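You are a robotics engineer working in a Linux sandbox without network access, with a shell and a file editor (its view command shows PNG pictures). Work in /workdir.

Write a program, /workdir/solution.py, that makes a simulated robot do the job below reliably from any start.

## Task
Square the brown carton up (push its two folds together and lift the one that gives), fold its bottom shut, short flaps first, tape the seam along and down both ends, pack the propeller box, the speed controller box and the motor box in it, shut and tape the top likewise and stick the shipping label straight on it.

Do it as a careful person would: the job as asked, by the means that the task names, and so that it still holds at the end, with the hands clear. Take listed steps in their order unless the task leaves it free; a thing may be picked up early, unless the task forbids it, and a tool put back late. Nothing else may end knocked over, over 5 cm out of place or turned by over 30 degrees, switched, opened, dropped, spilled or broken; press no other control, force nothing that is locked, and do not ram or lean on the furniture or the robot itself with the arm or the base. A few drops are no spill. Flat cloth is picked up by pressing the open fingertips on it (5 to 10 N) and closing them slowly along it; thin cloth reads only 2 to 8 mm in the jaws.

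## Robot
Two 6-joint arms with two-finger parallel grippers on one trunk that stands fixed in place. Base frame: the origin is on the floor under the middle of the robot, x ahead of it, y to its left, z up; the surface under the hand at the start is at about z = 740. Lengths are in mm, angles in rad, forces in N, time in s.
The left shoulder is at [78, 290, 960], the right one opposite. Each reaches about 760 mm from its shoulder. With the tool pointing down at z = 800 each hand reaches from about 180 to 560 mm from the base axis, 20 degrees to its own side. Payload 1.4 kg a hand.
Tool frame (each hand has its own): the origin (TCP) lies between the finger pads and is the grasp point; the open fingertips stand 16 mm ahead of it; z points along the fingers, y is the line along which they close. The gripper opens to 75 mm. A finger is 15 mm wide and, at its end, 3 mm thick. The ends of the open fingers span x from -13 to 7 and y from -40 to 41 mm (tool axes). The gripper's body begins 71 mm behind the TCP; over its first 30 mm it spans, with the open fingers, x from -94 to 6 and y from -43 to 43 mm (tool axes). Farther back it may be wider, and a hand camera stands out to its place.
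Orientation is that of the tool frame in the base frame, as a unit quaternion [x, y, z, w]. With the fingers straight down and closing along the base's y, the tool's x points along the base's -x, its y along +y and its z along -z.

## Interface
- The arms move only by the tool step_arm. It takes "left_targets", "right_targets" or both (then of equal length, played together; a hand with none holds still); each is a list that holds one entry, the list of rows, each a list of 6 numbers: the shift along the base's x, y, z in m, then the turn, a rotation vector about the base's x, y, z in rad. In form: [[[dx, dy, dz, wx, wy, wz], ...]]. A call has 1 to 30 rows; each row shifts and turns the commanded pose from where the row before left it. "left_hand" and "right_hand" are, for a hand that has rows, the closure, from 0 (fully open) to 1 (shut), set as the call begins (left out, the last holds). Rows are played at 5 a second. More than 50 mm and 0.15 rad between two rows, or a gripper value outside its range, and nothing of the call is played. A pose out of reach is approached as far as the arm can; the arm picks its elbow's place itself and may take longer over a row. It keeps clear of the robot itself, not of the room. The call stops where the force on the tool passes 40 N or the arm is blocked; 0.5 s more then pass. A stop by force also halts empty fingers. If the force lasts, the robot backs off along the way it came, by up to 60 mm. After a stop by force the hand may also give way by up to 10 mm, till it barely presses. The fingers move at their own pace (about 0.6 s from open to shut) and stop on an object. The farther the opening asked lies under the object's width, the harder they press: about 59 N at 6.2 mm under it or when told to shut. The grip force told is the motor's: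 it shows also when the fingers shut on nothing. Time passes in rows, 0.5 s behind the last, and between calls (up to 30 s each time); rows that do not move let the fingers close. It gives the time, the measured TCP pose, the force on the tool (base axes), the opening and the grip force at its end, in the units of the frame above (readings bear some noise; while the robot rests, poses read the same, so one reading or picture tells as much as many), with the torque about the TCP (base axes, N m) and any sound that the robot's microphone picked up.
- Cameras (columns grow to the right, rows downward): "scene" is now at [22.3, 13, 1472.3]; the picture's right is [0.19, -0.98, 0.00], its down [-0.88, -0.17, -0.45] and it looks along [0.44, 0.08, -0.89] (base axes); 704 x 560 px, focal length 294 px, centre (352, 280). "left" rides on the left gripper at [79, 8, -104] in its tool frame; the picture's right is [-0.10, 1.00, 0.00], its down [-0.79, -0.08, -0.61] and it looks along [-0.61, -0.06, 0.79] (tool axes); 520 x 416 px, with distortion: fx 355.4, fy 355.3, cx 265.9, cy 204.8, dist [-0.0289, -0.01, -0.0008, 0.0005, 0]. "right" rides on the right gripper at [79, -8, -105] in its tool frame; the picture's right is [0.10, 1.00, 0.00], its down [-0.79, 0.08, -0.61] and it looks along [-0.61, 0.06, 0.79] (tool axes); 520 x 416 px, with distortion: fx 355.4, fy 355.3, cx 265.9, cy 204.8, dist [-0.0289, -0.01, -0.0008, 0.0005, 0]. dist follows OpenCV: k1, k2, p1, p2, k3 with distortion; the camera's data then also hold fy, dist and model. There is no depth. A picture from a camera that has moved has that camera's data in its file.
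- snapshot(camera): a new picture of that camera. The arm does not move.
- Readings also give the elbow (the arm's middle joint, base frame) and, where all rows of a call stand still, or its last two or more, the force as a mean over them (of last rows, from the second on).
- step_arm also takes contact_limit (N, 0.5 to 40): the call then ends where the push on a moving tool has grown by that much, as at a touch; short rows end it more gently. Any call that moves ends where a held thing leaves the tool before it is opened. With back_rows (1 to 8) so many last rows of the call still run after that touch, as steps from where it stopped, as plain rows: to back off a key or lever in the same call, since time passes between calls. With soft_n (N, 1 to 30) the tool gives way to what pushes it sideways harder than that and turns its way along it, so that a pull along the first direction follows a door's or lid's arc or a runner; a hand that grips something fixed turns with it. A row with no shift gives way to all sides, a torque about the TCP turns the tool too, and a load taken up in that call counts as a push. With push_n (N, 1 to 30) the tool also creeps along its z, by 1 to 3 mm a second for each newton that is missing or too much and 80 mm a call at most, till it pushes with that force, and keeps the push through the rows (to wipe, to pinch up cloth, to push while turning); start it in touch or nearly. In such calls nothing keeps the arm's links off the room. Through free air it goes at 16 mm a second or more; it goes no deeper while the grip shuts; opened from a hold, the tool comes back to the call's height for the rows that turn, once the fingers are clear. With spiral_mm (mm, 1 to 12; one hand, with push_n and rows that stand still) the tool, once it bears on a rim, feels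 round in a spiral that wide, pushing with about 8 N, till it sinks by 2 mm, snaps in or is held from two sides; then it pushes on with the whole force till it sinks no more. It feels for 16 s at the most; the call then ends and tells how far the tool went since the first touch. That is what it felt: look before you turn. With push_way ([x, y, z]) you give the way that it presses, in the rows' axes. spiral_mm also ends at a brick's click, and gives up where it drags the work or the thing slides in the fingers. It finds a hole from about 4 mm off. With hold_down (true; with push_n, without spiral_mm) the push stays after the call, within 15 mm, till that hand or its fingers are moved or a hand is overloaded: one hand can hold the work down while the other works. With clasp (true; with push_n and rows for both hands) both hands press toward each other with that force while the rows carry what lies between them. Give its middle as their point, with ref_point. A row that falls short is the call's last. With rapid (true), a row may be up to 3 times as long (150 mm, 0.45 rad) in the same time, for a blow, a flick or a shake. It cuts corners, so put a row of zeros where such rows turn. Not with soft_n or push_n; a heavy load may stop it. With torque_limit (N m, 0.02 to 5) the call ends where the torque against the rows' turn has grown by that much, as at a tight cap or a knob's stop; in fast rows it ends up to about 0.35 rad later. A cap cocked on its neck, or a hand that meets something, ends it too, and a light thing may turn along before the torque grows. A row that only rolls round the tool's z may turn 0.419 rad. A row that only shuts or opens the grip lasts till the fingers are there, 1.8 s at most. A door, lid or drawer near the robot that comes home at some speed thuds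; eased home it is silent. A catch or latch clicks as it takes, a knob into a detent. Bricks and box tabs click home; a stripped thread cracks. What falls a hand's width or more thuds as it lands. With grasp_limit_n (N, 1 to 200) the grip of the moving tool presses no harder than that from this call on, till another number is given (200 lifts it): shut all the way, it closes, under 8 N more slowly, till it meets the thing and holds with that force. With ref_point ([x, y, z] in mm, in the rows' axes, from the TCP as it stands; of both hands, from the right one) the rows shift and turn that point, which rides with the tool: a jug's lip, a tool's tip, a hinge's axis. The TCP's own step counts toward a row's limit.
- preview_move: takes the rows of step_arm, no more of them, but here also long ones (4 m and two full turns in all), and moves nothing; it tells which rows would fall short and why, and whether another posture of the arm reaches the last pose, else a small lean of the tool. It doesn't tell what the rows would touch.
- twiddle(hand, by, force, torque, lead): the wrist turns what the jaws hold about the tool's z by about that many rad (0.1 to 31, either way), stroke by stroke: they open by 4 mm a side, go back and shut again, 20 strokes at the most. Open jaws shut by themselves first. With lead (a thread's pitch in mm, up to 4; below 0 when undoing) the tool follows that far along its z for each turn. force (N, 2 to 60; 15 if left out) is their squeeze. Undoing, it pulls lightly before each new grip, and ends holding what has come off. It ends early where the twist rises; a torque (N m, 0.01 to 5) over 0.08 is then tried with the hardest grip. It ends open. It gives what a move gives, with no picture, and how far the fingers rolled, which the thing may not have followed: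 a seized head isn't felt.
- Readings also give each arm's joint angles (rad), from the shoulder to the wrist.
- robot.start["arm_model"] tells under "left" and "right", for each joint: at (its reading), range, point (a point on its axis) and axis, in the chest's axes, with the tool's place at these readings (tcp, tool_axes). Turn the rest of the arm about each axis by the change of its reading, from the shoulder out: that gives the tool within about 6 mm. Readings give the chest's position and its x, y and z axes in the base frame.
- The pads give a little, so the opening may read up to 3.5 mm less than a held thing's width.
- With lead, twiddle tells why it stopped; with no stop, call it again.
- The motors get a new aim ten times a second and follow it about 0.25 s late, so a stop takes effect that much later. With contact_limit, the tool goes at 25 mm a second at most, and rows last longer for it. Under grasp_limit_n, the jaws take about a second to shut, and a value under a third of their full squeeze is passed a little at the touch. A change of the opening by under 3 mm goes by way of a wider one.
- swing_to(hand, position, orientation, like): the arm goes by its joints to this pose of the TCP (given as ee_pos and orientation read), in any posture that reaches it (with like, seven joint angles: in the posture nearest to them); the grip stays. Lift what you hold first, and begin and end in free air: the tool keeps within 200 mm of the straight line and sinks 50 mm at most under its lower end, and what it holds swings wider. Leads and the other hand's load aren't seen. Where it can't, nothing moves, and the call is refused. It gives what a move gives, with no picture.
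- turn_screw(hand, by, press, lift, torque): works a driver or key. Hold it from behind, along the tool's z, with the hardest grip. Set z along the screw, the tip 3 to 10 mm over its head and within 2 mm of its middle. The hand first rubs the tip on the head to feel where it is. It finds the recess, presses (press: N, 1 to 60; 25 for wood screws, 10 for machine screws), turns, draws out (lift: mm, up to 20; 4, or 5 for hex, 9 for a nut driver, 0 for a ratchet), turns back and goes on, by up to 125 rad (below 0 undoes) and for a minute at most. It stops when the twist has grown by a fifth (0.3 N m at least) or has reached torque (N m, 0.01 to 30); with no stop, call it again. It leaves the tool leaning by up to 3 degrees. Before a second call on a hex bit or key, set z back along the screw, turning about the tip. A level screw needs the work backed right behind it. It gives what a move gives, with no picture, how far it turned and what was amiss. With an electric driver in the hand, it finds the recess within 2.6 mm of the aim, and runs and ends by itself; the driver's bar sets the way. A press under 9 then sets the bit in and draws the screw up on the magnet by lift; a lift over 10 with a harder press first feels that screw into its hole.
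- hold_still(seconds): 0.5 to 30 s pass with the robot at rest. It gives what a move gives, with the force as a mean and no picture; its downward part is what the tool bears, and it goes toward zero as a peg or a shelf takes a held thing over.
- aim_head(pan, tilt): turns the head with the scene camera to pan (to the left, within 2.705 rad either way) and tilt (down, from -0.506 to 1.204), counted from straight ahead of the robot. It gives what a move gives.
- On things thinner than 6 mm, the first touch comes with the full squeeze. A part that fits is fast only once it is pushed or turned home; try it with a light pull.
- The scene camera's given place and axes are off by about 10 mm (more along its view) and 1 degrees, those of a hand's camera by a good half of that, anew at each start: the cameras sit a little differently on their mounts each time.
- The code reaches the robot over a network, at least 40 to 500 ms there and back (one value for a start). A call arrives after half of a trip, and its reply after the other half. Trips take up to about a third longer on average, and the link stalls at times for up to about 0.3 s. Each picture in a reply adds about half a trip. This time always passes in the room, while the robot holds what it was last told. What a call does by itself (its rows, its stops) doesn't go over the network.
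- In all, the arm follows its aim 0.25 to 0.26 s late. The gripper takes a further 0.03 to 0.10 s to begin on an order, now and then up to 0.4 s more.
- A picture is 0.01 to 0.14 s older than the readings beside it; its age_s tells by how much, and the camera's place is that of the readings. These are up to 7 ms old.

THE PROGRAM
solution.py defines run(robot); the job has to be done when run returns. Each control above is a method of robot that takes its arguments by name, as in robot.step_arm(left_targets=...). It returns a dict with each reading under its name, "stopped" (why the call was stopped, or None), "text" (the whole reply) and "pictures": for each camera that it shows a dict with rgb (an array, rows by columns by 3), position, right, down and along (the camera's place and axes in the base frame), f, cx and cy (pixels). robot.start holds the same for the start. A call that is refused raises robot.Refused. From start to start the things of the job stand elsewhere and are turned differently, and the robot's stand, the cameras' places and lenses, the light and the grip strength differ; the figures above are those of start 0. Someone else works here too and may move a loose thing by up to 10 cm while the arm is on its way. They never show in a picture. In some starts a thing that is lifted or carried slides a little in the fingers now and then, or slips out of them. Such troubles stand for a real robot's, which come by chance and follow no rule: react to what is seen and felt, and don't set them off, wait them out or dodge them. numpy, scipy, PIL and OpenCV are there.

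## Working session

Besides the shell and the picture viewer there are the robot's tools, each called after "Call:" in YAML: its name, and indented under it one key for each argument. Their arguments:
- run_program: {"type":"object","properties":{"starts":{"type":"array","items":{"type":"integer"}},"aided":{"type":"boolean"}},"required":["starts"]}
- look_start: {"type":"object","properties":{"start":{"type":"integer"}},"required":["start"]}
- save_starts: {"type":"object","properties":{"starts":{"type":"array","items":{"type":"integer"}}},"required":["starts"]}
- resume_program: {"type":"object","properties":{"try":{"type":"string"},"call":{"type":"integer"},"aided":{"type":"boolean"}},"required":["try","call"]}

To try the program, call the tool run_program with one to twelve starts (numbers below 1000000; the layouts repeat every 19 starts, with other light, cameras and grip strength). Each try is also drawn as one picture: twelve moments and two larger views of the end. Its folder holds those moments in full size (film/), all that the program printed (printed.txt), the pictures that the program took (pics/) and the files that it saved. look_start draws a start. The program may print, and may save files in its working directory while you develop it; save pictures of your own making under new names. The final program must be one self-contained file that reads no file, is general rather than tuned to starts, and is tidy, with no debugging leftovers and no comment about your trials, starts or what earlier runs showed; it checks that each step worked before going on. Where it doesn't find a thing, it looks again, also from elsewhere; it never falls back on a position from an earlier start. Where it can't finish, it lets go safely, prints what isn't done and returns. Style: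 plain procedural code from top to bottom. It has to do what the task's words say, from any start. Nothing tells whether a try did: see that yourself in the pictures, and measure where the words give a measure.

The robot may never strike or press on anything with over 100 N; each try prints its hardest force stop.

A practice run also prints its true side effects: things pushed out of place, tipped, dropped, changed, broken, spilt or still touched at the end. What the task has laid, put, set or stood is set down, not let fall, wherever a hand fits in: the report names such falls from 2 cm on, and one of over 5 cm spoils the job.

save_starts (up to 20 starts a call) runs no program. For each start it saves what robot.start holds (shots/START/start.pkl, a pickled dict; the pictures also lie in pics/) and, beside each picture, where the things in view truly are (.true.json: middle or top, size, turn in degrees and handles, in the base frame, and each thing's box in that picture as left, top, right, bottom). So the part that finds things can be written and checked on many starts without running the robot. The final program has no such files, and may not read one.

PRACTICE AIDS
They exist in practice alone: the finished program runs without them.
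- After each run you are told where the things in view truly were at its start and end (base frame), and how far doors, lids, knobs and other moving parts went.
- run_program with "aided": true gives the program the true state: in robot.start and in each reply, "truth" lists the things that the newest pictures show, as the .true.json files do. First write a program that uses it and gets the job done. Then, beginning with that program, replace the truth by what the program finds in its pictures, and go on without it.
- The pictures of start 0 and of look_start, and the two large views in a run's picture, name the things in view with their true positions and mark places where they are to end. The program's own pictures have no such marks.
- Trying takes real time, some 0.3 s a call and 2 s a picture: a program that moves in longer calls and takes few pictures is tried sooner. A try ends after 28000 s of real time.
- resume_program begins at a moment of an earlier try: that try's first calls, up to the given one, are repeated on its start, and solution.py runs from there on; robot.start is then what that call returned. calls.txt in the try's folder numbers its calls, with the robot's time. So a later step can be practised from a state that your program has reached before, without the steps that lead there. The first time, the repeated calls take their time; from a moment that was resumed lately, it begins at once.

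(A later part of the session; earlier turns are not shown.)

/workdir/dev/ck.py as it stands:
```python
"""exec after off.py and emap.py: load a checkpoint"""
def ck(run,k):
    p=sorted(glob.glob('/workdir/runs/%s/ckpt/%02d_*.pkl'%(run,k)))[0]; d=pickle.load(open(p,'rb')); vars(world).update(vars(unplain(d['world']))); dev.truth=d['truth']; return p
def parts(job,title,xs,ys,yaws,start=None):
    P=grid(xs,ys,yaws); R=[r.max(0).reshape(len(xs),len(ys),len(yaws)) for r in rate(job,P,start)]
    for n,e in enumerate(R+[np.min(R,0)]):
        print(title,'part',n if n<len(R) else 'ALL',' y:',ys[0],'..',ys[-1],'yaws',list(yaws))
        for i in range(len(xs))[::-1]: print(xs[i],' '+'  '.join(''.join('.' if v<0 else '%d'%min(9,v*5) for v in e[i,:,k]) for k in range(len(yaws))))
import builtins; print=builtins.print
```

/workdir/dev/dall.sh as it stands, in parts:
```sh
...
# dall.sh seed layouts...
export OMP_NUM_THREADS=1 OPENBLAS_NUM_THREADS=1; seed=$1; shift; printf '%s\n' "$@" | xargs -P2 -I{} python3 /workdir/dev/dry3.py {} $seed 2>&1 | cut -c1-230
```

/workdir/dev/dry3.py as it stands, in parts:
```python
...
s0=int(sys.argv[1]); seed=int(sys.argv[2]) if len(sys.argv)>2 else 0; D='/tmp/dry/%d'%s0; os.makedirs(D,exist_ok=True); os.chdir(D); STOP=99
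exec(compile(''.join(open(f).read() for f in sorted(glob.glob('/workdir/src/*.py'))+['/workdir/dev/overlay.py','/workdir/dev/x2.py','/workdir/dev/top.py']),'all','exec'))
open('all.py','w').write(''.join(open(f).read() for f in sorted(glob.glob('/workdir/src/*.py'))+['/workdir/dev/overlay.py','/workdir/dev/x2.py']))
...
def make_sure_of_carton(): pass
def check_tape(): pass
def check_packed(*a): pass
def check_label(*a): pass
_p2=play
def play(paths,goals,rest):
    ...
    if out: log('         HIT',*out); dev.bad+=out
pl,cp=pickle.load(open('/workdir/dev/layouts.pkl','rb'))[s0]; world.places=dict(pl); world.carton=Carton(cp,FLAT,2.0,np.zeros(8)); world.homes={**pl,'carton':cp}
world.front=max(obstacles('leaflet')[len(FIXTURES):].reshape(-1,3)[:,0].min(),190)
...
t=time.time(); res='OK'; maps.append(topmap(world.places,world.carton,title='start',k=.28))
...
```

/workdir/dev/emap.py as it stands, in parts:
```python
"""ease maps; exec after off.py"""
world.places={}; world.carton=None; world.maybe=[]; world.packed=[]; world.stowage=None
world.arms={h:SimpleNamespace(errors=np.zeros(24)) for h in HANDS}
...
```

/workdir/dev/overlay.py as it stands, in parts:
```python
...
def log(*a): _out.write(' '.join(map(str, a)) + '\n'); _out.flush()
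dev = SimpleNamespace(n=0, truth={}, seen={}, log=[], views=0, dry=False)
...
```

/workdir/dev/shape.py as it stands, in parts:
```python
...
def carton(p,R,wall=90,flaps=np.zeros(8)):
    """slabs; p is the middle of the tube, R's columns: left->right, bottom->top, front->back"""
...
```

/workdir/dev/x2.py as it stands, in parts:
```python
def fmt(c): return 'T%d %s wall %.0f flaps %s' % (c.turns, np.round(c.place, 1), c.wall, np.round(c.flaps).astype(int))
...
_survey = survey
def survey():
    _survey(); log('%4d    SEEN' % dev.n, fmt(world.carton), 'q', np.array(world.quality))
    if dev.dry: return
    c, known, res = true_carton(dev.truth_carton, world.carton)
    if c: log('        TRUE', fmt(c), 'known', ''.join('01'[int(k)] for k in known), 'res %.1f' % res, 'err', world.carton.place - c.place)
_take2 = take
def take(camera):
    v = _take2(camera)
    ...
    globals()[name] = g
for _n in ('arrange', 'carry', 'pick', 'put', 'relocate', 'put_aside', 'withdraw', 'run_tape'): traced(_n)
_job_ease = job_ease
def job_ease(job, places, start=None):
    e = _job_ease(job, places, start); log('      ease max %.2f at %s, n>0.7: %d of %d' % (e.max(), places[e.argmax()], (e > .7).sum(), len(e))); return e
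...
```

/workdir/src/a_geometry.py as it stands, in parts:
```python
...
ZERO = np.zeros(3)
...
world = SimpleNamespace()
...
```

```bash
cd /workdir; cat src/z_run.py; echo -----; cat src/k_taping.py
```

```text
# ------------------------------------------------------------------ the job

def plan_room():
    """The room that all the jobs on the carton take, each at its best place."""
    tubes = [Carton(ZERO, turns, 90.0, np.repeat([90.0 * (turns > INVERTED), 0], 4)) for turns in range(4)]
    jobs = [(squaring(world.carton), SQUARING_PLACES)] + [(turning(tube), TURNING_PLACES) for tube in tubes[:3]]
    for tube in tubes[INVERTED], tubes[UPRIGHT]:
        sliding = carrying(with_flaps(tube, range(4), 90))
        jobs += [(taping(tube) + sliding, TAPING_PLACES),
                 (short_folding(tube) + long_folding(tube) + sliding, FOLDING_PLACES)]
    places = [choose(places, job_ease(job, places))[0] for job, places in jobs]
    rooms = [best_styles(job, place)[1] for (job, _), place in zip(jobs, places)]
    rooms.append(best_styles(carrying(world.carton), places[0], world.carton.place)[1])
    rooms.append(body_of(carton_slabs(tubes[UPRIGHT]._replace(place=places[-1]))) + [0, 0, 0, 65])
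    return np.vstack(rooms)


def clear_table():
    """Put aside what lies in the room that the job takes."""
    world.room = plan_room()
    for name in loose_things():
        if apart(world.room, name) < 12:
            put_aside(name, world.room)
    survey()


def invert():
    turn_to(INVERTED, lambda carton: short_folding(carton) + long_folding(carton), FOLDING_PLACES)


def set_upright():
    turn_to(UPRIGHT, lambda carton: packing(carton) + short_folding(carton), FOLDING_PLACES)


def put_gun_back():
    """Lay the gun where it was found, with the carton out of its way."""
    home = world.homes['tape gun']
    if gaps(body_of(carton_slabs(world.carton)), solids_of('tape gun', home)).min() < 25:
        carry(carrying, TURNING_PLACES + 40 * LEFT)
    seek('tape gun')
    if has_moved(world.places['tape gun'], home):
        relocate('tape gun', home[None], np.ones(1))
        seek('tape gun')
    off = world.places['tape gun'] - home
    if norm(off[:2]) > 30 or abs(wrap(off[2])) > 18:
        raise Trouble('the tape gun is not back in its place')


STEPS = (('find the things', take_stock),
         ('make room', clear_table),
         ('square the carton up', square_up),
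         ('stand it on its head', invert),
         ('fold the short bottom flaps', fold_short_flaps),
         ('fold the long bottom flaps', bend_long_flaps),
         ('tape the bottom', tape_seam),
         ('turn it upright', set_upright),
         ('pack the boxes', pack),
         ('fold the short top flaps', fold_short_flaps),
         ('fold the long top flaps', bend_long_flaps),
         ('tape the top', tape_seam),
         ('take the label', take_label),
         ('lay the label on the top', lay_label),
         ('press the label down', press_label),
         ('put the tape gun back', put_gun_back))


def attempt(name, step):
    """Do a step; after a trouble, draw back, look again and go on from what is seen."""
    for tries in range(5):
        try:
            if tries:
                withdraw()
                if step != take_stock:
                    survey()
            step()
            return True
        except (Trouble, world.robot.Refused) as trouble:
            print('%s: %s' % (name, trouble))
    return False


def start(robot):
    world.places, world.homes, world.carton, world.maybe = {}, {}, None, []
    world.head_errors, world.packed, world.taped, world.label_grasp = np.zeros(6), [], set(), None
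    start_arms(robot)


def run(robot):
    start(robot)
    for k, (name, step) in enumerate(STEPS):
        if not attempt(name, step):
            print('Not done: ' + ', '.join(name for name, _ in STEPS[k:]))
            break
    withdraw()
-----


# ------------------------------------------------------------------ taping

TAPING_GRASP = gun_grasp(15, 180)
GUN_UPRIGHT = np.array([[0, 0, -1], [0, -1, 0], [-1, 0, 0.0]])


def top_of(carton):
    return carton_slabs(carton)[:4, :, 2].max() + CARD / 2


def roller_goal(carton, along, height, tilt, push=0, down=0):
    """The gun's roller so far along the seam and over the top, with its handle tilted ahead."""
    held = holding('tape gun', TAPING_GRASP)
    return held._replace(p=np.array([0, along, top_of(carton) + height]), R=Rx(-tilt) @ GUN_UPRIGHT @ held.R,
                         point=(GUN_ROLLER + GUN_HEIGHT * UP - held.p) @ held.R, force=push * LEFT - down * UP)


def straddle_goal(carton, angle, down=0, push=0):
    """The left fingers, one on each long flap, as those stand at an angle."""
    height = top_of(carton) + 7.5 * sin(42) + 55 * cos(angle) + CARD / 2 * (sin(angle) - 1)
    jaws = min(2 * (71.8 - 55 * sin(angle) + CARD / 2 * cos(angle)), 75)
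    return Goal(np.array([0, 65, height]), tool(0, 0, -42, -90), TIP, jaws, push * LEFT - down * UP)


def steady_goal(carton, down=0, push=0):
    """The left fingers on the far edge of the top, out of the gun's way."""
    return Goal(np.array([58, 60, top_of(carton)]), tool(-140, 50), HEEL, 0.0, push * LEFT - down * UP)


def taping(carton):
    def pose(left, *roller):
        return {'left': left, 'right': roller_goal(carton, *roller)}
    first, second = straddle_goal(carton, 90, 11.5), steady_goal(carton, 11)
    return [{None: [pose(second, 117, -45, 56, -5.5), pose(first, -117, -45, -25, 5.5),
                    pose(second, 150, -30, 45), pose(second, 117, -45, 32, -4),
                    pose(backed(straddle_goal(carton, 36), 0, 50), -145, 30, -15),
                    pose(first, -135, -45, -25), pose(first, -40, 10, 0, 1, 7),
                    pose(backed(second, 0, 40), -40, 10, 0, 1, 7), pose(second, 30, 10, 20, 1, 7),
                    pose(second, 88, 10, 50, 0, 7), {'body': carton_body(carton)}]}]


def ready_gun():
    """Lay the gun where it is out of the way and can be taken up for taping."""
    seek('tape gun')
    place = world.places['tape gun']
    if grasp_ease('tape gun', 'right', TAPING_GRASP, place[None])[0] < 0.5:
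        if not put_aside('tape gun', carton_body(world.carton) + [*world.carton.place[:2], 0, 100]):
            raise Trouble('the tape gun cannot be taken up')
        seek('tape gun')


def roll(*stops, **options):
    work(*[{'right': roller_goal(world.carton, *stop)} for stop in stops], **options)


def hold(*goals, **options):
    work(*[{'left': goal} for goal in goals], **options)


def check_roller(stretch):
    """The roller has kept to its track, and tape has been heard to come off the roll on this stretch."""
    if 'rip' in world.heard:
        world.taped.add(stretch)
    if norm(lag('right')) > 16:
        raise Trouble('the roller has left its track on the ' + stretch)
    if stretch not in world.taped:
        raise Trouble('the tape does not stick to the ' + stretch)
    world.heard = []


def hold_flaps_down():
    """Press both long flaps shut with the left fingers, while the gun waits at the right end."""
    carton = world.carton
    flaps = list(upper_flaps(carton)[1])
    first = max(carton.flaps[flaps].min(), 36)
    approach({'left': backed(straddle_goal(carton, first), 0, 50), 'right': roller_goal(carton, -145, 30, -15)})
    hold(backed(straddle_goal(carton, first), 0, 3), rest=2)
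    world.maybe = [with_flaps(carton, flaps, 90)]
    for angle in (45, 55, 65, 75, 90):
        if angle > first or angle == 90:
            hold(straddle_goal(carton, angle, 11.5 * sin(angle)), step=6, rest=2)
            if norm(lag('left')) > 30:
                raise Trouble('a finger has missed its flap')
    if abs(lag('left')[2]) > 10:
        raise Trouble('the long flaps do not lie shut')


def tape_right_end():
    carton = world.carton
    roll((-135, -45, -25), step=12, rest=3)
    settle('right')
    roll((-118, -45, -25), step=5)
    world.heard = []
    work(*[{'left': straddle_goal(carton, 90, 11.5, push), 'right': roller_goal(carton, -117, -45, -25, press)}
           for push, press in ((0, 2), (-2.5, 5.5))], rest=3)
    roll((-117, -6, -25, 5.5), step=5, rest=2)
    check_roller('right end')
    work({'left': straddle_goal(carton, 90, 11.5), 'right': roller_goal(carton, -117, -6, -25, 1)})


def tape_along_seam():
    """Start the tape on the top, where it then holds the flaps; move the left hand aside and roll on."""
    carton = world.carton
    roll((-119, 8, -22), (-116, 24, -18), (-93, 22, -12), step=4, rest=2)
    settle('right')
    if lag('right')[1] > 6:
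        raise Trouble('the roller does not get onto the top')
    roll((-93, 11, -12), (-93, 10, -12, 0.5, 2), (-93, 10, -12, 1, 7), step=4, rest=3)
    roll((-70, 10, -5, 1, 7), (-40, 10, 0, 1, 7), step=5, rest=2)
    check_roller('seam')

    hold(straddle_goal(carton, 90), rest=2)
    hold(backed(straddle_goal(carton, 90), 30, 25), step=6)
    world.carton, world.maybe = world.maybe[0], [carton]
    travel(left=placed(backed(steady_goal(carton), 0, 40), carton.place))
    hold(backed(steady_goal(carton), 0, 1), step=8, rest=2)
    hold(steady_goal(carton, 11), rest=2)
    roll((-10, 10, 8, 1, 7), (30, 10, 20, 1, 7), (60, 10, 35, 1, 7), (88, 10, 50, 0, 7), step=5, turn=3, rest=2)
    check_roller('seam')


def tape_left_end():
    """Roll down the end, and tilt the gun back until its blade cuts the tape."""
    carton = world.carton
    world.arms['right'].trim = np.zeros(6)
    roll((92, 10, 52, 0, 1), (112, 14, 55), (123, 6, 56), (121, -10, 56), step=4, rest=2)
    settle('right')
    world.heard = []
    work(*[{'left': steady_goal(carton, 11, push), 'right': roller_goal(carton, 117, -10, 56, press, 0.5)}
           for push, press in ((0, -2), (2.5, -5.5))], rest=3)
    roll((117, -45, 56, -5.5, 0.5), step=4, rest=2)
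    check_roller('left end')
    for tilt in (48, 40, 32, 26):
        if 'snap' not in world.heard:
            roll((117, -45, tilt, -4), turn=2.3, rest=2)
    work({'left': steady_goal(carton, 11), 'right': roller_goal(carton, 121, -45, 38)})
    roll((150, -30, 45), (150, 50, 40), step=8)
    hold(steady_goal(carton), backed(steady_goal(carton), 20, 40), step=8)


def check_tape(view):
    """All along the seam, the top has to be of a deeper colour than on both sides of it."""
    carton = world.carton

    def colour(xs, ys):
        uv = project(view, at_place(grid(xs, ys, [top_of(carton)]), carton.place)).astype(np.float32)
        red, _, blue = cv2.remap(view.image, uv[None], None, cv2.INTER_LINEAR)[0].mean(0)
        return red / blue

    for along in range(-98, 98, 14):
        ys = np.arange(along, along + 14)
        if colour(np.arange(-14, 15), ys) < 1.35 * colour(np.r_[-60:-34, 34:60], ys):
            raise Trouble('the tape does not cover the whole seam')


def tape_seam():
    bend_long_flaps()
    ready_gun()
    arrange(taping, TAPING_PLACES)
    seek('tape gun')
    pick('tape gun', 'right', TAPING_GRASP)
    hold_flaps_down()
    tape_right_end()
    tape_along_seam()
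    tape_left_end()
    put('tape gun', 'right', *world.arms['right'].taken)
    check_tape(survey())
    world.taped = set()


# ------------------------------------------------------------------ packing

# For each box, in the order of packing: its middle across and along the carton, how far ahead of
# it and how deep the fingertips hold it, and the hand's pitch and lean. The hand with its camera
# is nearly as long as the carton, which leaves little choice.
STOWAGE = {'propeller box': (36, 0, 22, 16, 12, 12),
           'speed controller box': (-24, 60, -16, 14, 18, -4),
           'motor box': (-24, -16, 13, 12, 1, -4)}


def stowing_grasp(name, yaw):
    ahead, depth, pitch = STOWAGE[name][2:5]
    return box_grasp(name, yaw, pitch, ahead, depth)


def stow_goal(name, way_round, height=0):
    """A box in the hand, so high over its place in the carton."""
    across, along, _, _, _, lean = STOWAGE[name]
    end, side = way_round
    held = holding(name, stowing_grasp(name, 0))
    R = Ry(-side * lean) @ Rz(90 * end)
    floor = TABLE + 2 * CARD + BOXES[name][1] / 2 * abs(sin(lean))
    p = [side * across, end * along, floor] + R @ (held.p - TABLE * UP)
    p[0] -= side * across * min(height / 160, 1)
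    return held._replace(p=p + height * UP, R=R @ held.R)


def packing(carton):
    """The stowage may be mirrored either way, until the first box is in."""
    ways_round = [world.way_round] if world.packed else [(1, 1), (1, -1), (-1, 1), (-1, -1)]
    walls = carton_slabs(carton._replace(place=ZERO))
    return [{way_round: [{'right': stow_goal(name, way_round, height), 'walls': walls}
                         for name in STOWAGE if name not in world.packed for height in (0, 180)]
             for way_round in ways_round}, {None: [{'body': carton_body(carton)}]}]


def lies_in_carton(name, view):
    """Whether a view down into the carton shows a box's colour there."""
    inside = silhouette(view, [carton_slabs(world.carton)[:4].reshape(-1, 3)])
    seen = cv2.erode((shows(view, BOX_COLOURS[name]) & inside).astype(np.uint8), np.ones((3, 3))).sum()
    world.quality = seen / inside.sum()
    return seen > 0.002 * inside.sum()


def pack_box(name):
    world.way_round = way_round = arrange(packing, PACKING_PLACES)[0]
    grasps = [stowing_grasp(name, yaw) for yaw in box_yaws(name)]

    def eases(places):
        return np.array([grasp_ease(name, 'right', grasp, places) for grasp in grasps])

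    seek(name)
    if eases(world.places[name][None]).max() < 0.25:
        spots = spots_for(name)
        if not relocate(name, spots, np.clip(eases(spots).max(0) - 0.35, 0, 0.8)):
            raise Trouble('the %s is out of reach' % name)
        seek(name)
    pick(name, 'right', grasps[eases(world.places[name][None]).argmax()])

    jaws = BOXES[name][1] + 8
    approach({'right': stow_goal(name, way_round, 180)})
    settle('right', within=3)
    check_hold('right')
    work(*[{'right': stow_goal(name, way_round, height)} for height in (160, 40)], step=12)
    let_go('right', placed(stow_goal(name, way_round), world.carton.place), jaws)
    world.packed = world.packed + [name]
    work(*[{'right': stow_goal(name, way_round, height)._replace(jaws=jaws, cargo=NOTHING)}
           for height in (40, 160, 180)], step=15, rest=3)
    if not lies_in_carton(name, take('right')):
        world.packed = world.packed[:-1]
        raise Trouble('the %s is not in the carton' % name)
    survey()


def pack():
    if world.carton.place[1] > PACKING_PLACES[:, 1].max() + 15:
        carry(packing, PACKING_PLACES)
    for name in STOWAGE:
        if name not in world.packed:
            pack_box(name)


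# ------------------------------------------------------------------ labelling

def label_goal(style, height=2, jaws=0.0):
    """The fingers at the label's near end, in a frame that lies at that end and runs along it."""
    yaw, pitch, roll = style
    return Goal(np.array([16.0, 0, height]), tool(yaw, pitch, 0, roll), TIP, jaws)


def with_label(goal):
    spheres = np.array([[ahead, 0, 0] for ahead in (25, 60)]) @ goal.R + TIP
    return goal._replace(cargo=Cargo('label', 0.0, 0.0, ZERO, np.c_[spheres, [30, 30]]))


def peeling(style):
    """Up to the label, round its end, and up and back with it; about the feeder's place."""
    goal = shifted(label_goal(style, jaws=30.0), LABEL_END)
    return [shifted(goal, [-45, 0, 50]), shifted(goal, [-34, 0, 0]), goal] + [
        shifted(goal, by, jaws=0.0) for by in ([-4, 0, 13], [-14, 0, 38], [-29, 0, 68], [-45, 0, 105])]


def label_place(hand, side):
    """Where the label's near end is to lie: lengthwise on the top, beside the seam."""
    return np.array([side * 31, -SIDE[hand] * 50, SIDE[hand] * 90])


def laying_pose(carton, style, height=6):
    hand, grasp, side, _ = style
    goal = label_goal(grasp, top_of(carton) + height)
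    return {hand: placed(with_label(goal) if height > 20 else goal, label_place(hand, side))}


def pressing_pose(carton, style, along, across=0, height=0, down=0):
    hand, _, side, (yaw, pitch) = style
    R = tool(yaw, pitch)
    goal = Goal(np.array([along, across, top_of(carton) + tip_depth(R, UP) + height]), R, TIP, 0.0, -down * UP)
    return {OTHER[hand]: placed(goal, label_place(hand, side))}


def label_grasps():
    """The few best ways to take the label off the feeder, or the way in which it is held."""
    if world.label_grasp:
        return [world.label_grasp]
    grasps = [(hand, (yaw, pitch, roll)) for hand in HANDS for yaw in (0, -25, 25) for pitch in (60, 48)
              for roll in (90, -90)]
    eases = [ease([{hand: goal} for goal in peeling(grasp)], world.places['label feeder'][None],
                  obstacles('label feeder', 'carton'))[0] for hand, grasp in grasps]
    scores = [min(easy, 1) - abs(grasp[0]) / 100 - (60 - grasp[1]) / 50
              for easy, (hand, grasp) in zip(eases, grasps)]
    return [grasps[i] for i in np.argsort(scores)[::-1][:3] if scores[i] > max(scores) - 0.35]


def labelling(carton):
    styles = [(hand, grasp, side, press) for hand, grasp in label_grasps() for side in (1, -1)
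              for press in ((150, 25), (-150, 25), (-100, 25), (100, 25))]
    return [{style: [{**laying_pose(carton, style), **pressing_pose(carton, style, 76, down=5)},
                     laying_pose(carton, style, 80), pressing_pose(carton, style, 10, height=40),
                     hovering(laying_pose(carton, style), 70)] for style in styles},
            {None: [{'body': carton_body(carton)}]}]


def white_share(view, solid):
    marks = whiteness(view)[silhouette(view, [solid])]
    return (marks > 0).sum() / max((marks != 0).sum(), 1)


def take_label():
    """Pinch the label where it stands out from the feeder, and peel it off."""
    seek('label feeder')
    hand, grasp = arrange(labelling, TAPING_PLACES)[0][:2]
    seek('label feeder')
    place = world.places['label feeder']
    way = [placed(goal, place) for goal in peeling(grasp)]
    travel(**{hand: way[0]})
    seen = find(take('scene'), 'label feeder', place, least=0.15)
    if seen is not None and norm(seen[:2] - place[:2]) > 25:
        raise Trouble('the feeder has been moved')
    move(rest=2, **{hand: way[1]})
    settle(hand)
    move(step=8, rest=3, **{hand: way[2]})
    grip(hand, 0.0)
    move(step=5, **{hand: way[3:-1] + [with_label(way[-1])]})
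    world.label_grasp = hand, grasp
    if white_share(survey(), at_place(LABEL, place)) > 0.5:
        world.label_grasp = None
        move(**{hand: world.arms[hand].goal._replace(jaws=30.0, cargo=NOTHING)})
        raise Trouble('the label is still on the feeder')


def lay_label():
    """Lower the label onto the top, pin its far end with the other hand, and let go of it."""
    carton = world.carton
    world.label_style = style = best_styles(labelling(carton), carton.place)[0][0]
    hand = style[0]
    approach(laying_pose(carton, style, 80))
    work(laying_pose(carton, style, 40), rest=2)
    settle(hand)
    work(laying_pose(carton, style), step=5, rest=2)
    travel(**{OTHER[hand]: placed(pressing_pose(carton, style, 76, height=40)[OTHER[hand]], carton.place)})
    work(pressing_pose(carton, style, 76), step=8, rest=2)
    work(pressing_pose(carton, style, 76, down=5), rest=3)
    goal = world.arms[hand].goal._replace(jaws=15.0, cargo=NOTHING)
    back = Rz(carton.place[2]) @ (-SIDE[hand] * LEFT)
    move(rest=3, **{hand: shifted(goal, 6 * UP)})
    move(step=5, **{hand: [shifted(goal, 6 * UP + 25 * back), shifted(goal, 40 * UP + 60 * back)]})
    work(pressing_pose(carton, style, 76), pressing_pose(carton, style, 76, height=40))
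    survey()


def label_on_carton(view):
    """Where the label's near end lies on the carton's top, and how it is turned there."""
    carton, (hand, _, side, _) = world.carton, world.label_style
    shape = block((0, 100), (-30, 30), [top_of(carton)])

    def laid(place):
        return at_place(at_place(shape, place), carton.place)
    score = scorer(view, whiteness(view), laid(label_place(hand, side)), 50)
    place = climb(lambda place: score([laid(place)]), label_place(hand, side), (8, 8, 6))[0]
    if white_share(view, laid(place)) < 0.7:
        raise Trouble('the label does not lie on the top')
    return place


def press_label():
    """Press the label down in its middle and at its corners, and check that it lies straight."""
    carton, style = world.carton, world.label_style
    approach(pressing_pose(carton, style, 45, height=40))
    for along, across in ((45, 0), (88, -18), (88, 18), (12, -18), (12, 18)):
        work(*[pressing_pose(carton, style, along, across, height, down)
               for height, down in ((12, 0), (0, 0), (0, 5), (0, 5), (0, 5), (0, 0), (12, 0))], step=8)
    work(pressing_pose(carton, style, 12, 18, 50))
    if abs(wrap(label_on_carton(survey())[2], 90)) > 8:
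        raise Trouble('the label is not straight')
```

```bash
cd /workdir; cat dev/sub.py; python - <<'E'
def rep(p,a,b):
    s=open(p).read(); assert a in s,(p,a); open(p,'w').write(s.replace(a,b))
rep('dev/x2.py',"    _survey(); log('%4d    SEEN' % dev.n, fmt(world.carton), 'q', np.array(world.quality))\n    if dev.dry: return\n","    v = _survey(); log('%4d    SEEN' % dev.n, fmt(world.carton), 'q', np.array(world.quality))\n    if dev.dry: return v\n")
rep('dev/x2.py',"'err', world.carton.place - c.place)\n","'err', world.carton.place - c.place)\n    return v\n")
rep('dev/x2.py',"'run_tape'","'hold_flaps_down'")
rep('dev/x2.py',"_job_ease = job_ease\n","""_lic = lies_in_carton
def lies_in_carton(name, view):
    r = _lic(name, view); log('      CHECK in carton', name, r, '%.4f' % world.quality); return r
_ws = white_share
def white_share(view, solid):
    r = _ws(view, solid); log('      CHECK white %.2f' % r); return r
_loc = label_on_carton
def label_on_carton(view):
    r = _loc(view); log('      CHECK label', r, [(n, t['centre'], t['yaw']) for n, t in dev.seen.items() if 'label' in n and 'feeder' not in n], world.carton.place); return r
_job_ease = job_ease
""")
rep('dev/dry3.py',"def check_tape(): pass\ndef check_packed(*a): pass\ndef check_label(*a): pass\n","def check_tape(v): pass\ndef lies_in_carton(*a): return True\ndef white_share(*a): return 0\ndef label_on_carton(*a): return ZERO\n")
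rep('dev/dry3.py',"world.homes={**pl,'carton':cp}","world.right=min(pl['tape gun'][1]-290,-750)")
rep('dev/emap.py',"world.stowage=None","world.label_grasp=None")
E
cat dev/dall.sh; grep -n "homes" -r src dev/emap.py dev/ck.py; dev/dall.sh 3 7 6 16 10
```

```text
def sub(f,*pairs):
    f='/workdir/'+f; s=open(f).read()
    for a,b in zip(pairs[::2],pairs[1::2]):
        assert s.count(a)==1,(f,a,s.count(a)); s=s.replace(a,b)
    open(f,'w').write(s)

def between(f,a,b,new):
    p='/workdir/src/'+f; s=open(p).read(); i=s.index(a); j=s.index(b,i) if b else len(s); open(p,'w').write(s[:i]+new+s[j:])
#!/bin/bash
# dall.sh seed layouts...
export OMP_NUM_THREADS=1 OPENBLAS_NUM_THREADS=1; seed=$1; shift; printf '%s\n' "$@" | xargs -P2 -I{} python3 /workdir/dev/dry3.py {} $seed 2>&1 | cut -c1-230
src/z_run.py:39:    home = world.homes['tape gun']
src/z_run.py:85:    world.places, world.homes, world.carton, world.maybe = {}, {}, None, []
src/i_handling.py:71:    world.homes.setdefault(name, place)
7 FAIL pack the boxes: Trouble('there is no place for the carton') cpu 103 sim 698 calls 235 views 27 carries 12 picks 4 []
6 FAIL pack the boxes: Trouble('there is no place for the carton') cpu 107 sim 668 calls 223 views 24 carries 13 picks 2 ['l-fix -0', 'l-fix 2']
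16 FAIL pack the boxes: Trouble('there is no place for the carton') cpu 103 sim 673 calls 224 views 26 carries 12 picks 3 []
10 FAIL pack the boxes: Trouble('there is no place for the carton') cpu 117 sim 666 calls 223 views 25 carries 12 picks 3 ['r-label feeder 1', 'r-label feeder 3']
```

```bash
cd /workdir; cat src/a_geometry.py src/b_things.py src/c_arms.py
```

```text
"""Sets up, packs, tapes and labels the brown carton with two arms.

The carton is squared lying on its side, stood on its head to have its bottom shut and taped,
turned upright, packed, shut, taped and labelled. Lengths are in mm, forces in N, joint angles
in rad and all other angles in degrees.
"""
from collections import namedtuple
from types import SimpleNamespace

import cv2
import numpy as np
from numpy.linalg import norm
from scipy.optimize import least_squares
from scipy.spatial.transform import Rotation

DEG = np.pi / 180
ZERO = np.zeros(3)
AHEAD, LEFT, UP = np.eye(3)
TABLE = 740.0

# What is known as the job goes on: the robot, its last readings, and where the things are.
world = SimpleNamespace()


class Trouble(Exception):
    """A step did not go as it should."""


# ------------------------------------------------------------------ geometry

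def spin(axis, angle):
    """Rotation matrices about a base axis, for angles in rad of any shape."""
    i, j = (axis + 1) % 3, (axis + 2) % 3
    R = np.zeros(np.shape(angle) + (3, 3))
    R[..., axis, axis] = 1
    R[..., i, i] = R[..., j, j] = np.cos(angle)
    R[..., j, i] = np.sin(angle)
    R[..., i, j] = -R[..., j, i]
    return R


def Rx(angle):
    return spin(0, angle * DEG)


def Ry(angle):
    return spin(1, angle * DEG)


def Rz(angle):
    return spin(2, angle * DEG)


def sin(angle):
    return np.sin(angle * DEG)


def cos(angle):
    return np.cos(angle * DEG)


def wrap(angle, period=360):
    return (angle + period / 2) % period - period / 2


def rotvec(R):
    return Rotation.from_matrix(R).as_rotvec()


def rotmat(w):
    return Rotation.from_rotvec(w).as_matrix()


def apply(R, v):
    return (R @ np.asarray(v, float)[..., None])[..., 0]


def inverse(R):
    return np.swapaxes(R, -1, -2)


def unit(v):
    return v / norm(v, axis=-1, keepdims=True)


def grid(*axes):
    return np.stack(np.meshgrid(*axes, indexing='ij'), -1).reshape(-1, len(axes)).astype(float)


CUBE = grid((0, 1), (0, 1), (0, 1))


def slab(corner, a, b, c):
    """The eight corners of a box, from one corner and its three edges."""
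    return np.asarray(corner, float) + CUBE @ np.array([a, b, c], float)


def block(xs, ys, zs):
    return grid(xs, ys, zs)


def disc(centre, radius, zs):
    angles = np.arange(0, 360, 15)
    return np.array([(centre[0] + radius * cos(a), centre[1] + radius * sin(a), z)
                     for z in zs for a in angles])


def at_place(points, place):
    """Points moved from a thing's own frame to its place (x, y, yaw) on the table."""
    place = np.asarray(place, float)
    return apply(Rz(place[..., 2]), points) + place * [1, 1, 0]


def from_place(points, place):
    """Points on the table, in the own frame of a thing at a place."""
    return apply(Rz(-place[..., 2]), points - place * [1, 1, 0])


def gaps(spheres, solids):
    """The least distance of each sphere (..., 4) from the boxes (n, 8, 3)."""
    edges = solids[:, [4, 2, 1]] - solids[:, :1]
    axes = unit(edges)
    local = (spheres[..., :3] @ axes.reshape(-1, 3).T).reshape(spheres.shape[:-1] + (-1, 3))
    d = np.abs(local - apply(axes, solids.mean(1))) - norm(edges, axis=2) / 2
    return (norm(np.maximum(d, 0), axis=-1) + np.minimum(d.max(-1), 0)).min(-1) - spheres[..., 3]


def sphere_gap(a, b):
    """The least distance between two sets of spheres."""
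    d = norm(a[..., :, None, :3] - b[..., None, :, :3], axis=-1)
    return (d - a[..., :, None, 3] - b[..., None, :, 3]).min((-1, -2))


# ------------------------------------------------------------------ the things

LENGTH, WIDTH, CARD, FLAP = 210.0, 140.0, 3.6, 70.7
HINGE = (48.0, 44.0, 48.0, 44.0)   # half the height of the front, right, back and left wall
FLAT, INVERTED, LYING, UPRIGHT = range(4)   # quarter turns away from the robot

# wall: the angle between a long and a short wall. flaps: bottom four, then top four; 90 is shut.
Carton = namedtuple('Carton', 'place turns wall flaps')

BOXES = {'propeller box': (140.0, 44.0, 28.0),
         'speed controller box': (78.0, 50.0, 26.0),
         'motor box': (56.0, 56.0, 42.0)}
BOX_COLOURS = dict(zip(BOXES, ('orange', 'green', 'blue')))
BOX_MASS, BOX_SQUEEZE = 0.08, 20

# The tape gun in its own frame, as it lies on its side with the handle behind.
GUN_HEIGHT = TABLE + 29
GUN_ROLLER = np.array([143.0, -50.0, 0.0])
GUN_HANDLE, GUN_MASS, GUN_MIDDLE = 23.0, 0.45, np.array([20.0, 0.0, 0.0])
GUN_SOLIDS = np.array([block((-152, -16), (-28, -5), (-29, 16)),
                       block((-16, 94), (-46, 64), (-29, 25)),
                       block((94, 155), (-62, -10), (-29, 25))])
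GUN_SPHERES = np.array([(39 + 30 * cos(a), 9 + 30 * sin(a), 0, 30) for a in range(0, 360, 60)]
                       + [(143, -50, z, 14) for z in (-14, 14)]
                       + [(110, -30, z, 18) for z in (-10, 10)]
                       + [(x, -16.5, 0, 17) for x in range(-140, -20, 25)], float)

# The feeder in its own frame, with the label standing out toward the robot.
FEEDER = block((-53, 57), (-59, 59), (TABLE, TABLE + 75))
LABEL_END = np.array([-83.0, 0.0, TABLE + 75])
LABEL = block((-83, 17), (-30, 30), (TABLE + 75, TABLE + 75.2))

# The leaflet leans back from the middle of its lower edge.
LEAFLET_SLOPE = np.array([0.589, 0.0, 0.808])
LEAFLET = slab((0, -210, TABLE), 328 * LEAFLET_SLOPE, 420 * LEFT, (8.1, 0, -5.9))
DRAWINGS = [slab(TABLE * UP + (up - 27) * LEAFLET_SLOPE + (left - width / 2) * LEFT,
                 54 * LEAFLET_SLOPE, width * LEFT, ZERO)
            for left, up, width in ((-102, 44, 100), (100, 47, 80), (150, 133, 62), (49, 135, 78),
                                    (-53, 127, 64), (150, 215, 54), (47, 222, 54), (-55, 226, 48),
                                    (-157, 227, 60))]

# The robot's own base plate and camera post, and the side wall of the room.
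FIXTURES = np.array([block((-70, 156), (-403, 403), (875, 893)),
                     block((-60, 20), (-40, 40), (890, 1500)),
                     block((-300, 900), (520, 540), (0, 1600))])
TABLE_TOP = block((150, 1000), (-950, 550), (TABLE - 40, TABLE))[None]


def carton_slabs(carton):
    """The carton's four walls and eight flaps as it rests on the table."""
    side = WIDTH * np.array([0, -cos(carton.wall), sin(carton.wall)])
    corners = np.cumsum([LENGTH / 2 * LEFT - side / 2, -LENGTH * LEFT, side, LENGTH * LEFT, -side], 0)
    slabs = np.zeros((12, 8, 3))
    for k in range(4):
        start, run = corners[k], corners[k + 1] - corners[k]
        along = unit(run)
        out = np.array([0, -along[2], along[1]])
        slabs[k] = slab(start - HINGE[k] * AHEAD, run, 2 * HINGE[k] * AHEAD, CARD * out)
        for index, end in ((k, -AHEAD), (k + 4, AHEAD)):
            angle = carton.flaps[index]
            face = out * cos(angle) + end * sin(angle)
            slabs[4 + index] = slab(start + CARD * along + HINGE[k] * end + CARD / 2 * (out - face),
                                    run - 2 * CARD * along, FLAP * (end * cos(angle) - out * sin(angle)),
                                    CARD * face)
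    slabs = slabs @ Ry(90 * carton.turns).T
    slabs[..., 2] += TABLE - slabs[..., 2].min()
    return at_place(slabs, carton.place)


def with_flaps(carton, indices, angle):
    flaps = np.array(carton.flaps, float)
    flaps[list(indices)] = angle
    return carton._replace(flaps=flaps)


def box_solid(name, place):
    length, width, height = BOXES[name]
    return at_place(block((-length / 2, length / 2), (-width / 2, width / 2),
                          (TABLE, TABLE + height)), place)


def solids_of(name, place):
    if name in BOXES:
        return box_solid(name, place)[None]
    if name == 'tape gun':
        return at_place(GUN_SOLIDS + GUN_HEIGHT * UP, place)
    if name == 'label feeder':
        return at_place(np.array([FEEDER, LABEL]), place)
    return at_place(LEAFLET[None], place)


def obstacles(*without):
    """Everything that stands on the table, and the fixtures, as boxes."""
    solids = [FIXTURES] + [solids_of(name, place) for name, place in world.places.items()
                           if name not in without]
    if world.carton and 'carton' not in without:
        solids += [carton_slabs(carton) for carton in [world.carton] + world.maybe]
    return np.concatenate(solids)


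def loose_things():
    """The things on the table that may be put aside."""
    return [name for name in (*BOXES, 'tape gun') if name in world.places]


# ------------------------------------------------------------------ the arms

HANDS = ('left', 'right')
OTHER = {'left': 'right', 'right': 'left'}
SIDE = {'left': -1, 'right': 1}
SHOULDER = {hand: np.array([60.0, -300.0 * SIDE[hand], 960.0]) for hand in HANDS}
UPPER_ARM, FOREARM, ELBOW_BEND, WRIST = 264.0, 252.2, 0.2402, 74.0
TOOL = np.array([44.0, 0.0, 166.3])
LOWEST = np.array([-2.583, -1.535, 0.035, -1.535, 0.035, -2.059])
HIGHEST = np.array([3.019, 2.059, 3.054, 1.535, 3.106, 2.059])
STIFFNESS = np.array([80.0, 80.0, 80.0, 10.0, 10.0, 10.0])   # N m per rad
BACKLASH = np.array([.12, .05, .03, .04, .05, .04]) * DEG
FRICTION = np.array([.28, .2, .35, .66, .73, .56]) * DEG + BACKLASH   # the lag that it causes
LOAD_FRICTION = np.array([0, .12, .09, 0, 0, 0]) * DEG   # more of that lag for each N m
MOST_TRIM = np.array([1, 1.5, 1.5, 3, 3, 3]) * DEG
DOWN = np.diag([-1.0, 1.0, -1.0])
TIP = np.array([-0.5, 0.0, 16.0])
HEEL = np.array([-8.0, 0.0, 16.0])   # the corner of the fingertips that does not slip

# The spread of each arm's errors: joint zeros, give under load, camera mount, shoulder mount.
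ARM_ERRORS = np.r_[np.array([1, 1, 1, 2, 1.5, 2]) * DEG, 0, .002, .002, .012, .02, 0,
                   5, 4, 7, [.5 * DEG] * 3, [4] * 3, [DEG] * 3]

# What a hand holds, in the tool's frame.
Cargo = namedtuple('Cargo', 'name width mass middle spheres')
NOTHING = Cargo(None, 0.0, 0.0, ZERO, np.zeros((0, 4)))

# A point of the tool is to be at p with the tool turned to R, pushing with force.
Goal = namedtuple('Goal', 'p R point jaws force cargo squeeze', defaults=(ZERO, 0.0, ZERO, NOTHING, 200))


def tool(yaw, pitch=0, lean=0, roll=0):
    """Fingers down, then pitched to point toward yaw and leant to point to the left of it."""
    return Rz(yaw) @ Ry(-pitch) @ Rx(lean) @ Rz(roll) @ DOWN


def shifted(goal, by=ZERO, **changes):
    return goal._replace(p=goal.p + by, **changes)


def backed(goal, distance, up=0, **changes):
    return shifted(goal, up * UP - distance * goal.R[:, 2], force=ZERO, **changes)


def placed(goal, place):
    """A goal moved from a thing's own frame to its place, or to many places."""
    R = Rz(place[..., 2])
    return goal._replace(p=at_place(goal.p, place), R=R @ goal.R, force=apply(R, goal.force))


def tip_depth(R, direction):
    """How far the corners of the shut fingertips stand out from their middle in a direction."""
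    return np.abs(direction @ R) @ [7.5, 3, 0]


def chain(hand, q):
    """The tool's pose, and a point on each joint's axis with that axis, for joints (..., 6)."""
    s = SIDE[hand]
    base = spin(2, s * q[..., 0])
    link = [(base @ spin(1, a))[..., 2] for a in (q[..., 1], q[..., 1] + q[..., 2] - ELBOW_BEND)]
    wrist = base @ spin(1, q[..., 1:4].sum(-1))
    R = wrist @ spin(0, s * (q[..., 4] - np.pi / 2)) @ spin(2, s * q[..., 5])
    none = 0 * link[0]
    points = np.cumsum(np.stack([none + SHOULDER[hand], 20 * base[..., 0], UPPER_ARM * link[0],
                                 FOREARM * link[1], WRIST * wrist[..., 2], none], -2), -2)
    axes = np.stack([none + s * UP] + [base[..., 1]] * 3 + [s * wrist[..., 0], s * R[..., 2]], -2)
    return points[..., 5, :] + R @ TOOL, R, points, axes


def joint_margin(q):
    return np.minimum(q - LOWEST, HIGHEST - q).min(-1)


def inverse_chain(hand, p, R):
    """The joints for a pose of the tool, and how far they are from their limits."""
    s = SIDE[hand]
    w = p - R @ TOOL - SHOULDER[hand]
    azimuth = np.arctan2(w[..., 1], w[..., 0])
    M = spin(2, -azimuth) @ R
    pitch = (np.arctan2(M[..., 0, 2], M[..., 2, 2]) + 0.6) % (2 * np.pi) - 0.6
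    out = np.hypot(w[..., 0], w[..., 1]) - 20 - WRIST * np.sin(pitch)
    up = w[..., 2] - WRIST * np.cos(pitch)
    span = np.hypot(out, up)
    elbow = np.arccos(np.clip((span ** 2 - UPPER_ARM ** 2 - FOREARM ** 2)
                              / (2 * UPPER_ARM * FOREARM), -1, 1))
    lift = np.arctan2(out, up) - np.arctan2(FOREARM * np.sin(elbow),
                                            UPPER_ARM + FOREARM * np.cos(elbow))
    q = np.stack([s * azimuth, lift, elbow + ELBOW_BEND, pitch - lift - elbow - ELBOW_BEND,
                  np.pi / 2 - s * np.arcsin(np.clip(M[..., 1, 2], -1, 1)),
                  s * np.arctan2(M[..., 1, 0], M[..., 1, 1])], -1)
    return q, np.minimum(joint_margin(q), (UPPER_ARM + FOREARM - span) / 150)


def torques(links, where, force):
    """The joint torques (N m) of a force that acts at a place."""
    points, axes = links[2:]
    moments = np.cross(where[..., None, :] - points, np.asarray(force)[..., None, :])
    return (moments * axes).sum(-1) / 1000


def outer_torques(links, goal):
    """The joint torques that carry a goal's cargo and push with its force."""
    p, R = links[:2]
    return (torques(links, p + R @ goal.cargo.middle, 9.81 * goal.cargo.mass * UP)
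            + torques(links, p + R @ goal.point, goal.force))


def weight_torques(links):
    """The joint torques that carry the arm itself."""
    p, R, points, axes = links
    middles = [points[..., i:i + 2, :].mean(-2) for i in (1, 2, 3, 4)]
    middles.append(points[..., 5, :] + 70 * R[..., 2])
    return sum(torques(links, middle, 9.81 * mass * UP) * (np.arange(6) < i + 2)
               for i, (middle, mass) in enumerate(zip(middles, (1.24, .85, .46, .35, .75))))


def true_pose(hand, q, load, errors):
    """Where the tool truly is when the joints read q and bear the torques load."""
    p, R = chain(hand, q + errors[:6] - errors[6:12] * load)[:2]
    tilt = rotmat(errors[21:24])
    return apply(tilt, p - SHOULDER[hand]) + SHOULDER[hand] + errors[18:21], tilt @ R


def joint_load(hand, q, goal):
    links = chain(hand, q)
    return weight_torques(links) + outer_torques(links, goal)


def tool_pose(hand, q, goal):
    return true_pose(hand, q, joint_load(hand, q, goal), world.arms[hand].errors)


def solve(hand, goal):
    """The joint readings at which the tool truly meets a goal, and their margin."""
    p = aim_p = goal.p - apply(goal.R, goal.point)
    aim_R = goal.R
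    for _ in range(2):
        q = inverse_chain(hand, aim_p, aim_R)[0]
        got_p, got_R = tool_pose(hand, q, goal)
        aim_p, aim_R = aim_p + p - got_p, goal.R @ inverse(got_R) @ aim_R
    return inverse_chain(hand, aim_p, aim_R)


def hand_spheres(hand, jaws):
    """The gripper with its camera as spheres in the tool's frame, the fingertips first."""
    finger = [(-.5, 2, 10, 7), (-5, 4, -8, 11), (-10, 7, -28, 17), (-18, 12, -50, 22),
              (-65, 12, -64, 20)]
    camera = -8 * SIDE[hand]
    return np.array([(x, s * (y + jaws / 2), z, r) for x, y, z, r in finger for s in (1, -1)]
                    + [(x, y, -82, 26) for x in (-18, -70) for y in (-21, 21)]
                    + [(-44, 0, z, 32) for z in (-110, -140, -170)]
                    + [(x, camera, -126, 8) for x in (0, 20, 40, 60)] + [(86, camera, -113, 19)])


def arm_spheres(hand, q, jaws, cargo=NOTHING):
    """The whole arm as spheres (..., n, 4): gripper, cargo, wrist, forearm and upper arm."""
    p, R, points, axes = chain(hand, q + world.arms[hand].errors[:6])
    points, axes = np.moveaxis(points, -2, 0), np.moveaxis(axes, -2, 0)
    carried = np.vstack([hand_spheres(hand, jaws), cargo.spheres])
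    along = (points[3] - points[2]) / FOREARM
    knee = points[2] + 60 * (along * np.sin(ELBOW_BEND) + np.cross(along, axes[2]) * np.cos(ELBOW_BEND))
    rods = [(points[4], points[4] - 65 * SIDE[hand] * axes[4], 3, 36),
            (points[3] - 15 * axes[3], points[3] + 15 * axes[3], 2, 38), (points[3], knee, 7, 40),
            (points[2] - 25 * axes[2], points[2] + 25 * axes[2], 2, 42), (points[2], points[1], 6, 42)]
    centres = np.concatenate([p[..., None, :] + carried[:, :3] @ inverse(R)]
                             + [np.linspace(a, b, n, axis=-2) for a, b, n, r in rods], -2)
    radii = np.concatenate([carried[:, 3]] + [[r] * n for a, b, n, r in rods])
    return np.concatenate([centres, np.broadcast_to(radii[:, None], centres.shape[:-1] + (1,))], -1)


def clearance(spheres, solids):
    """How far an arm is from the boxes and from its own upper arm."""
    return np.minimum(gaps(spheres[..., :-3, :], solids).min(-1),
                      sphere_gap(spheres[..., :-20, :], spheres[..., -6:, :]) - 10)
```

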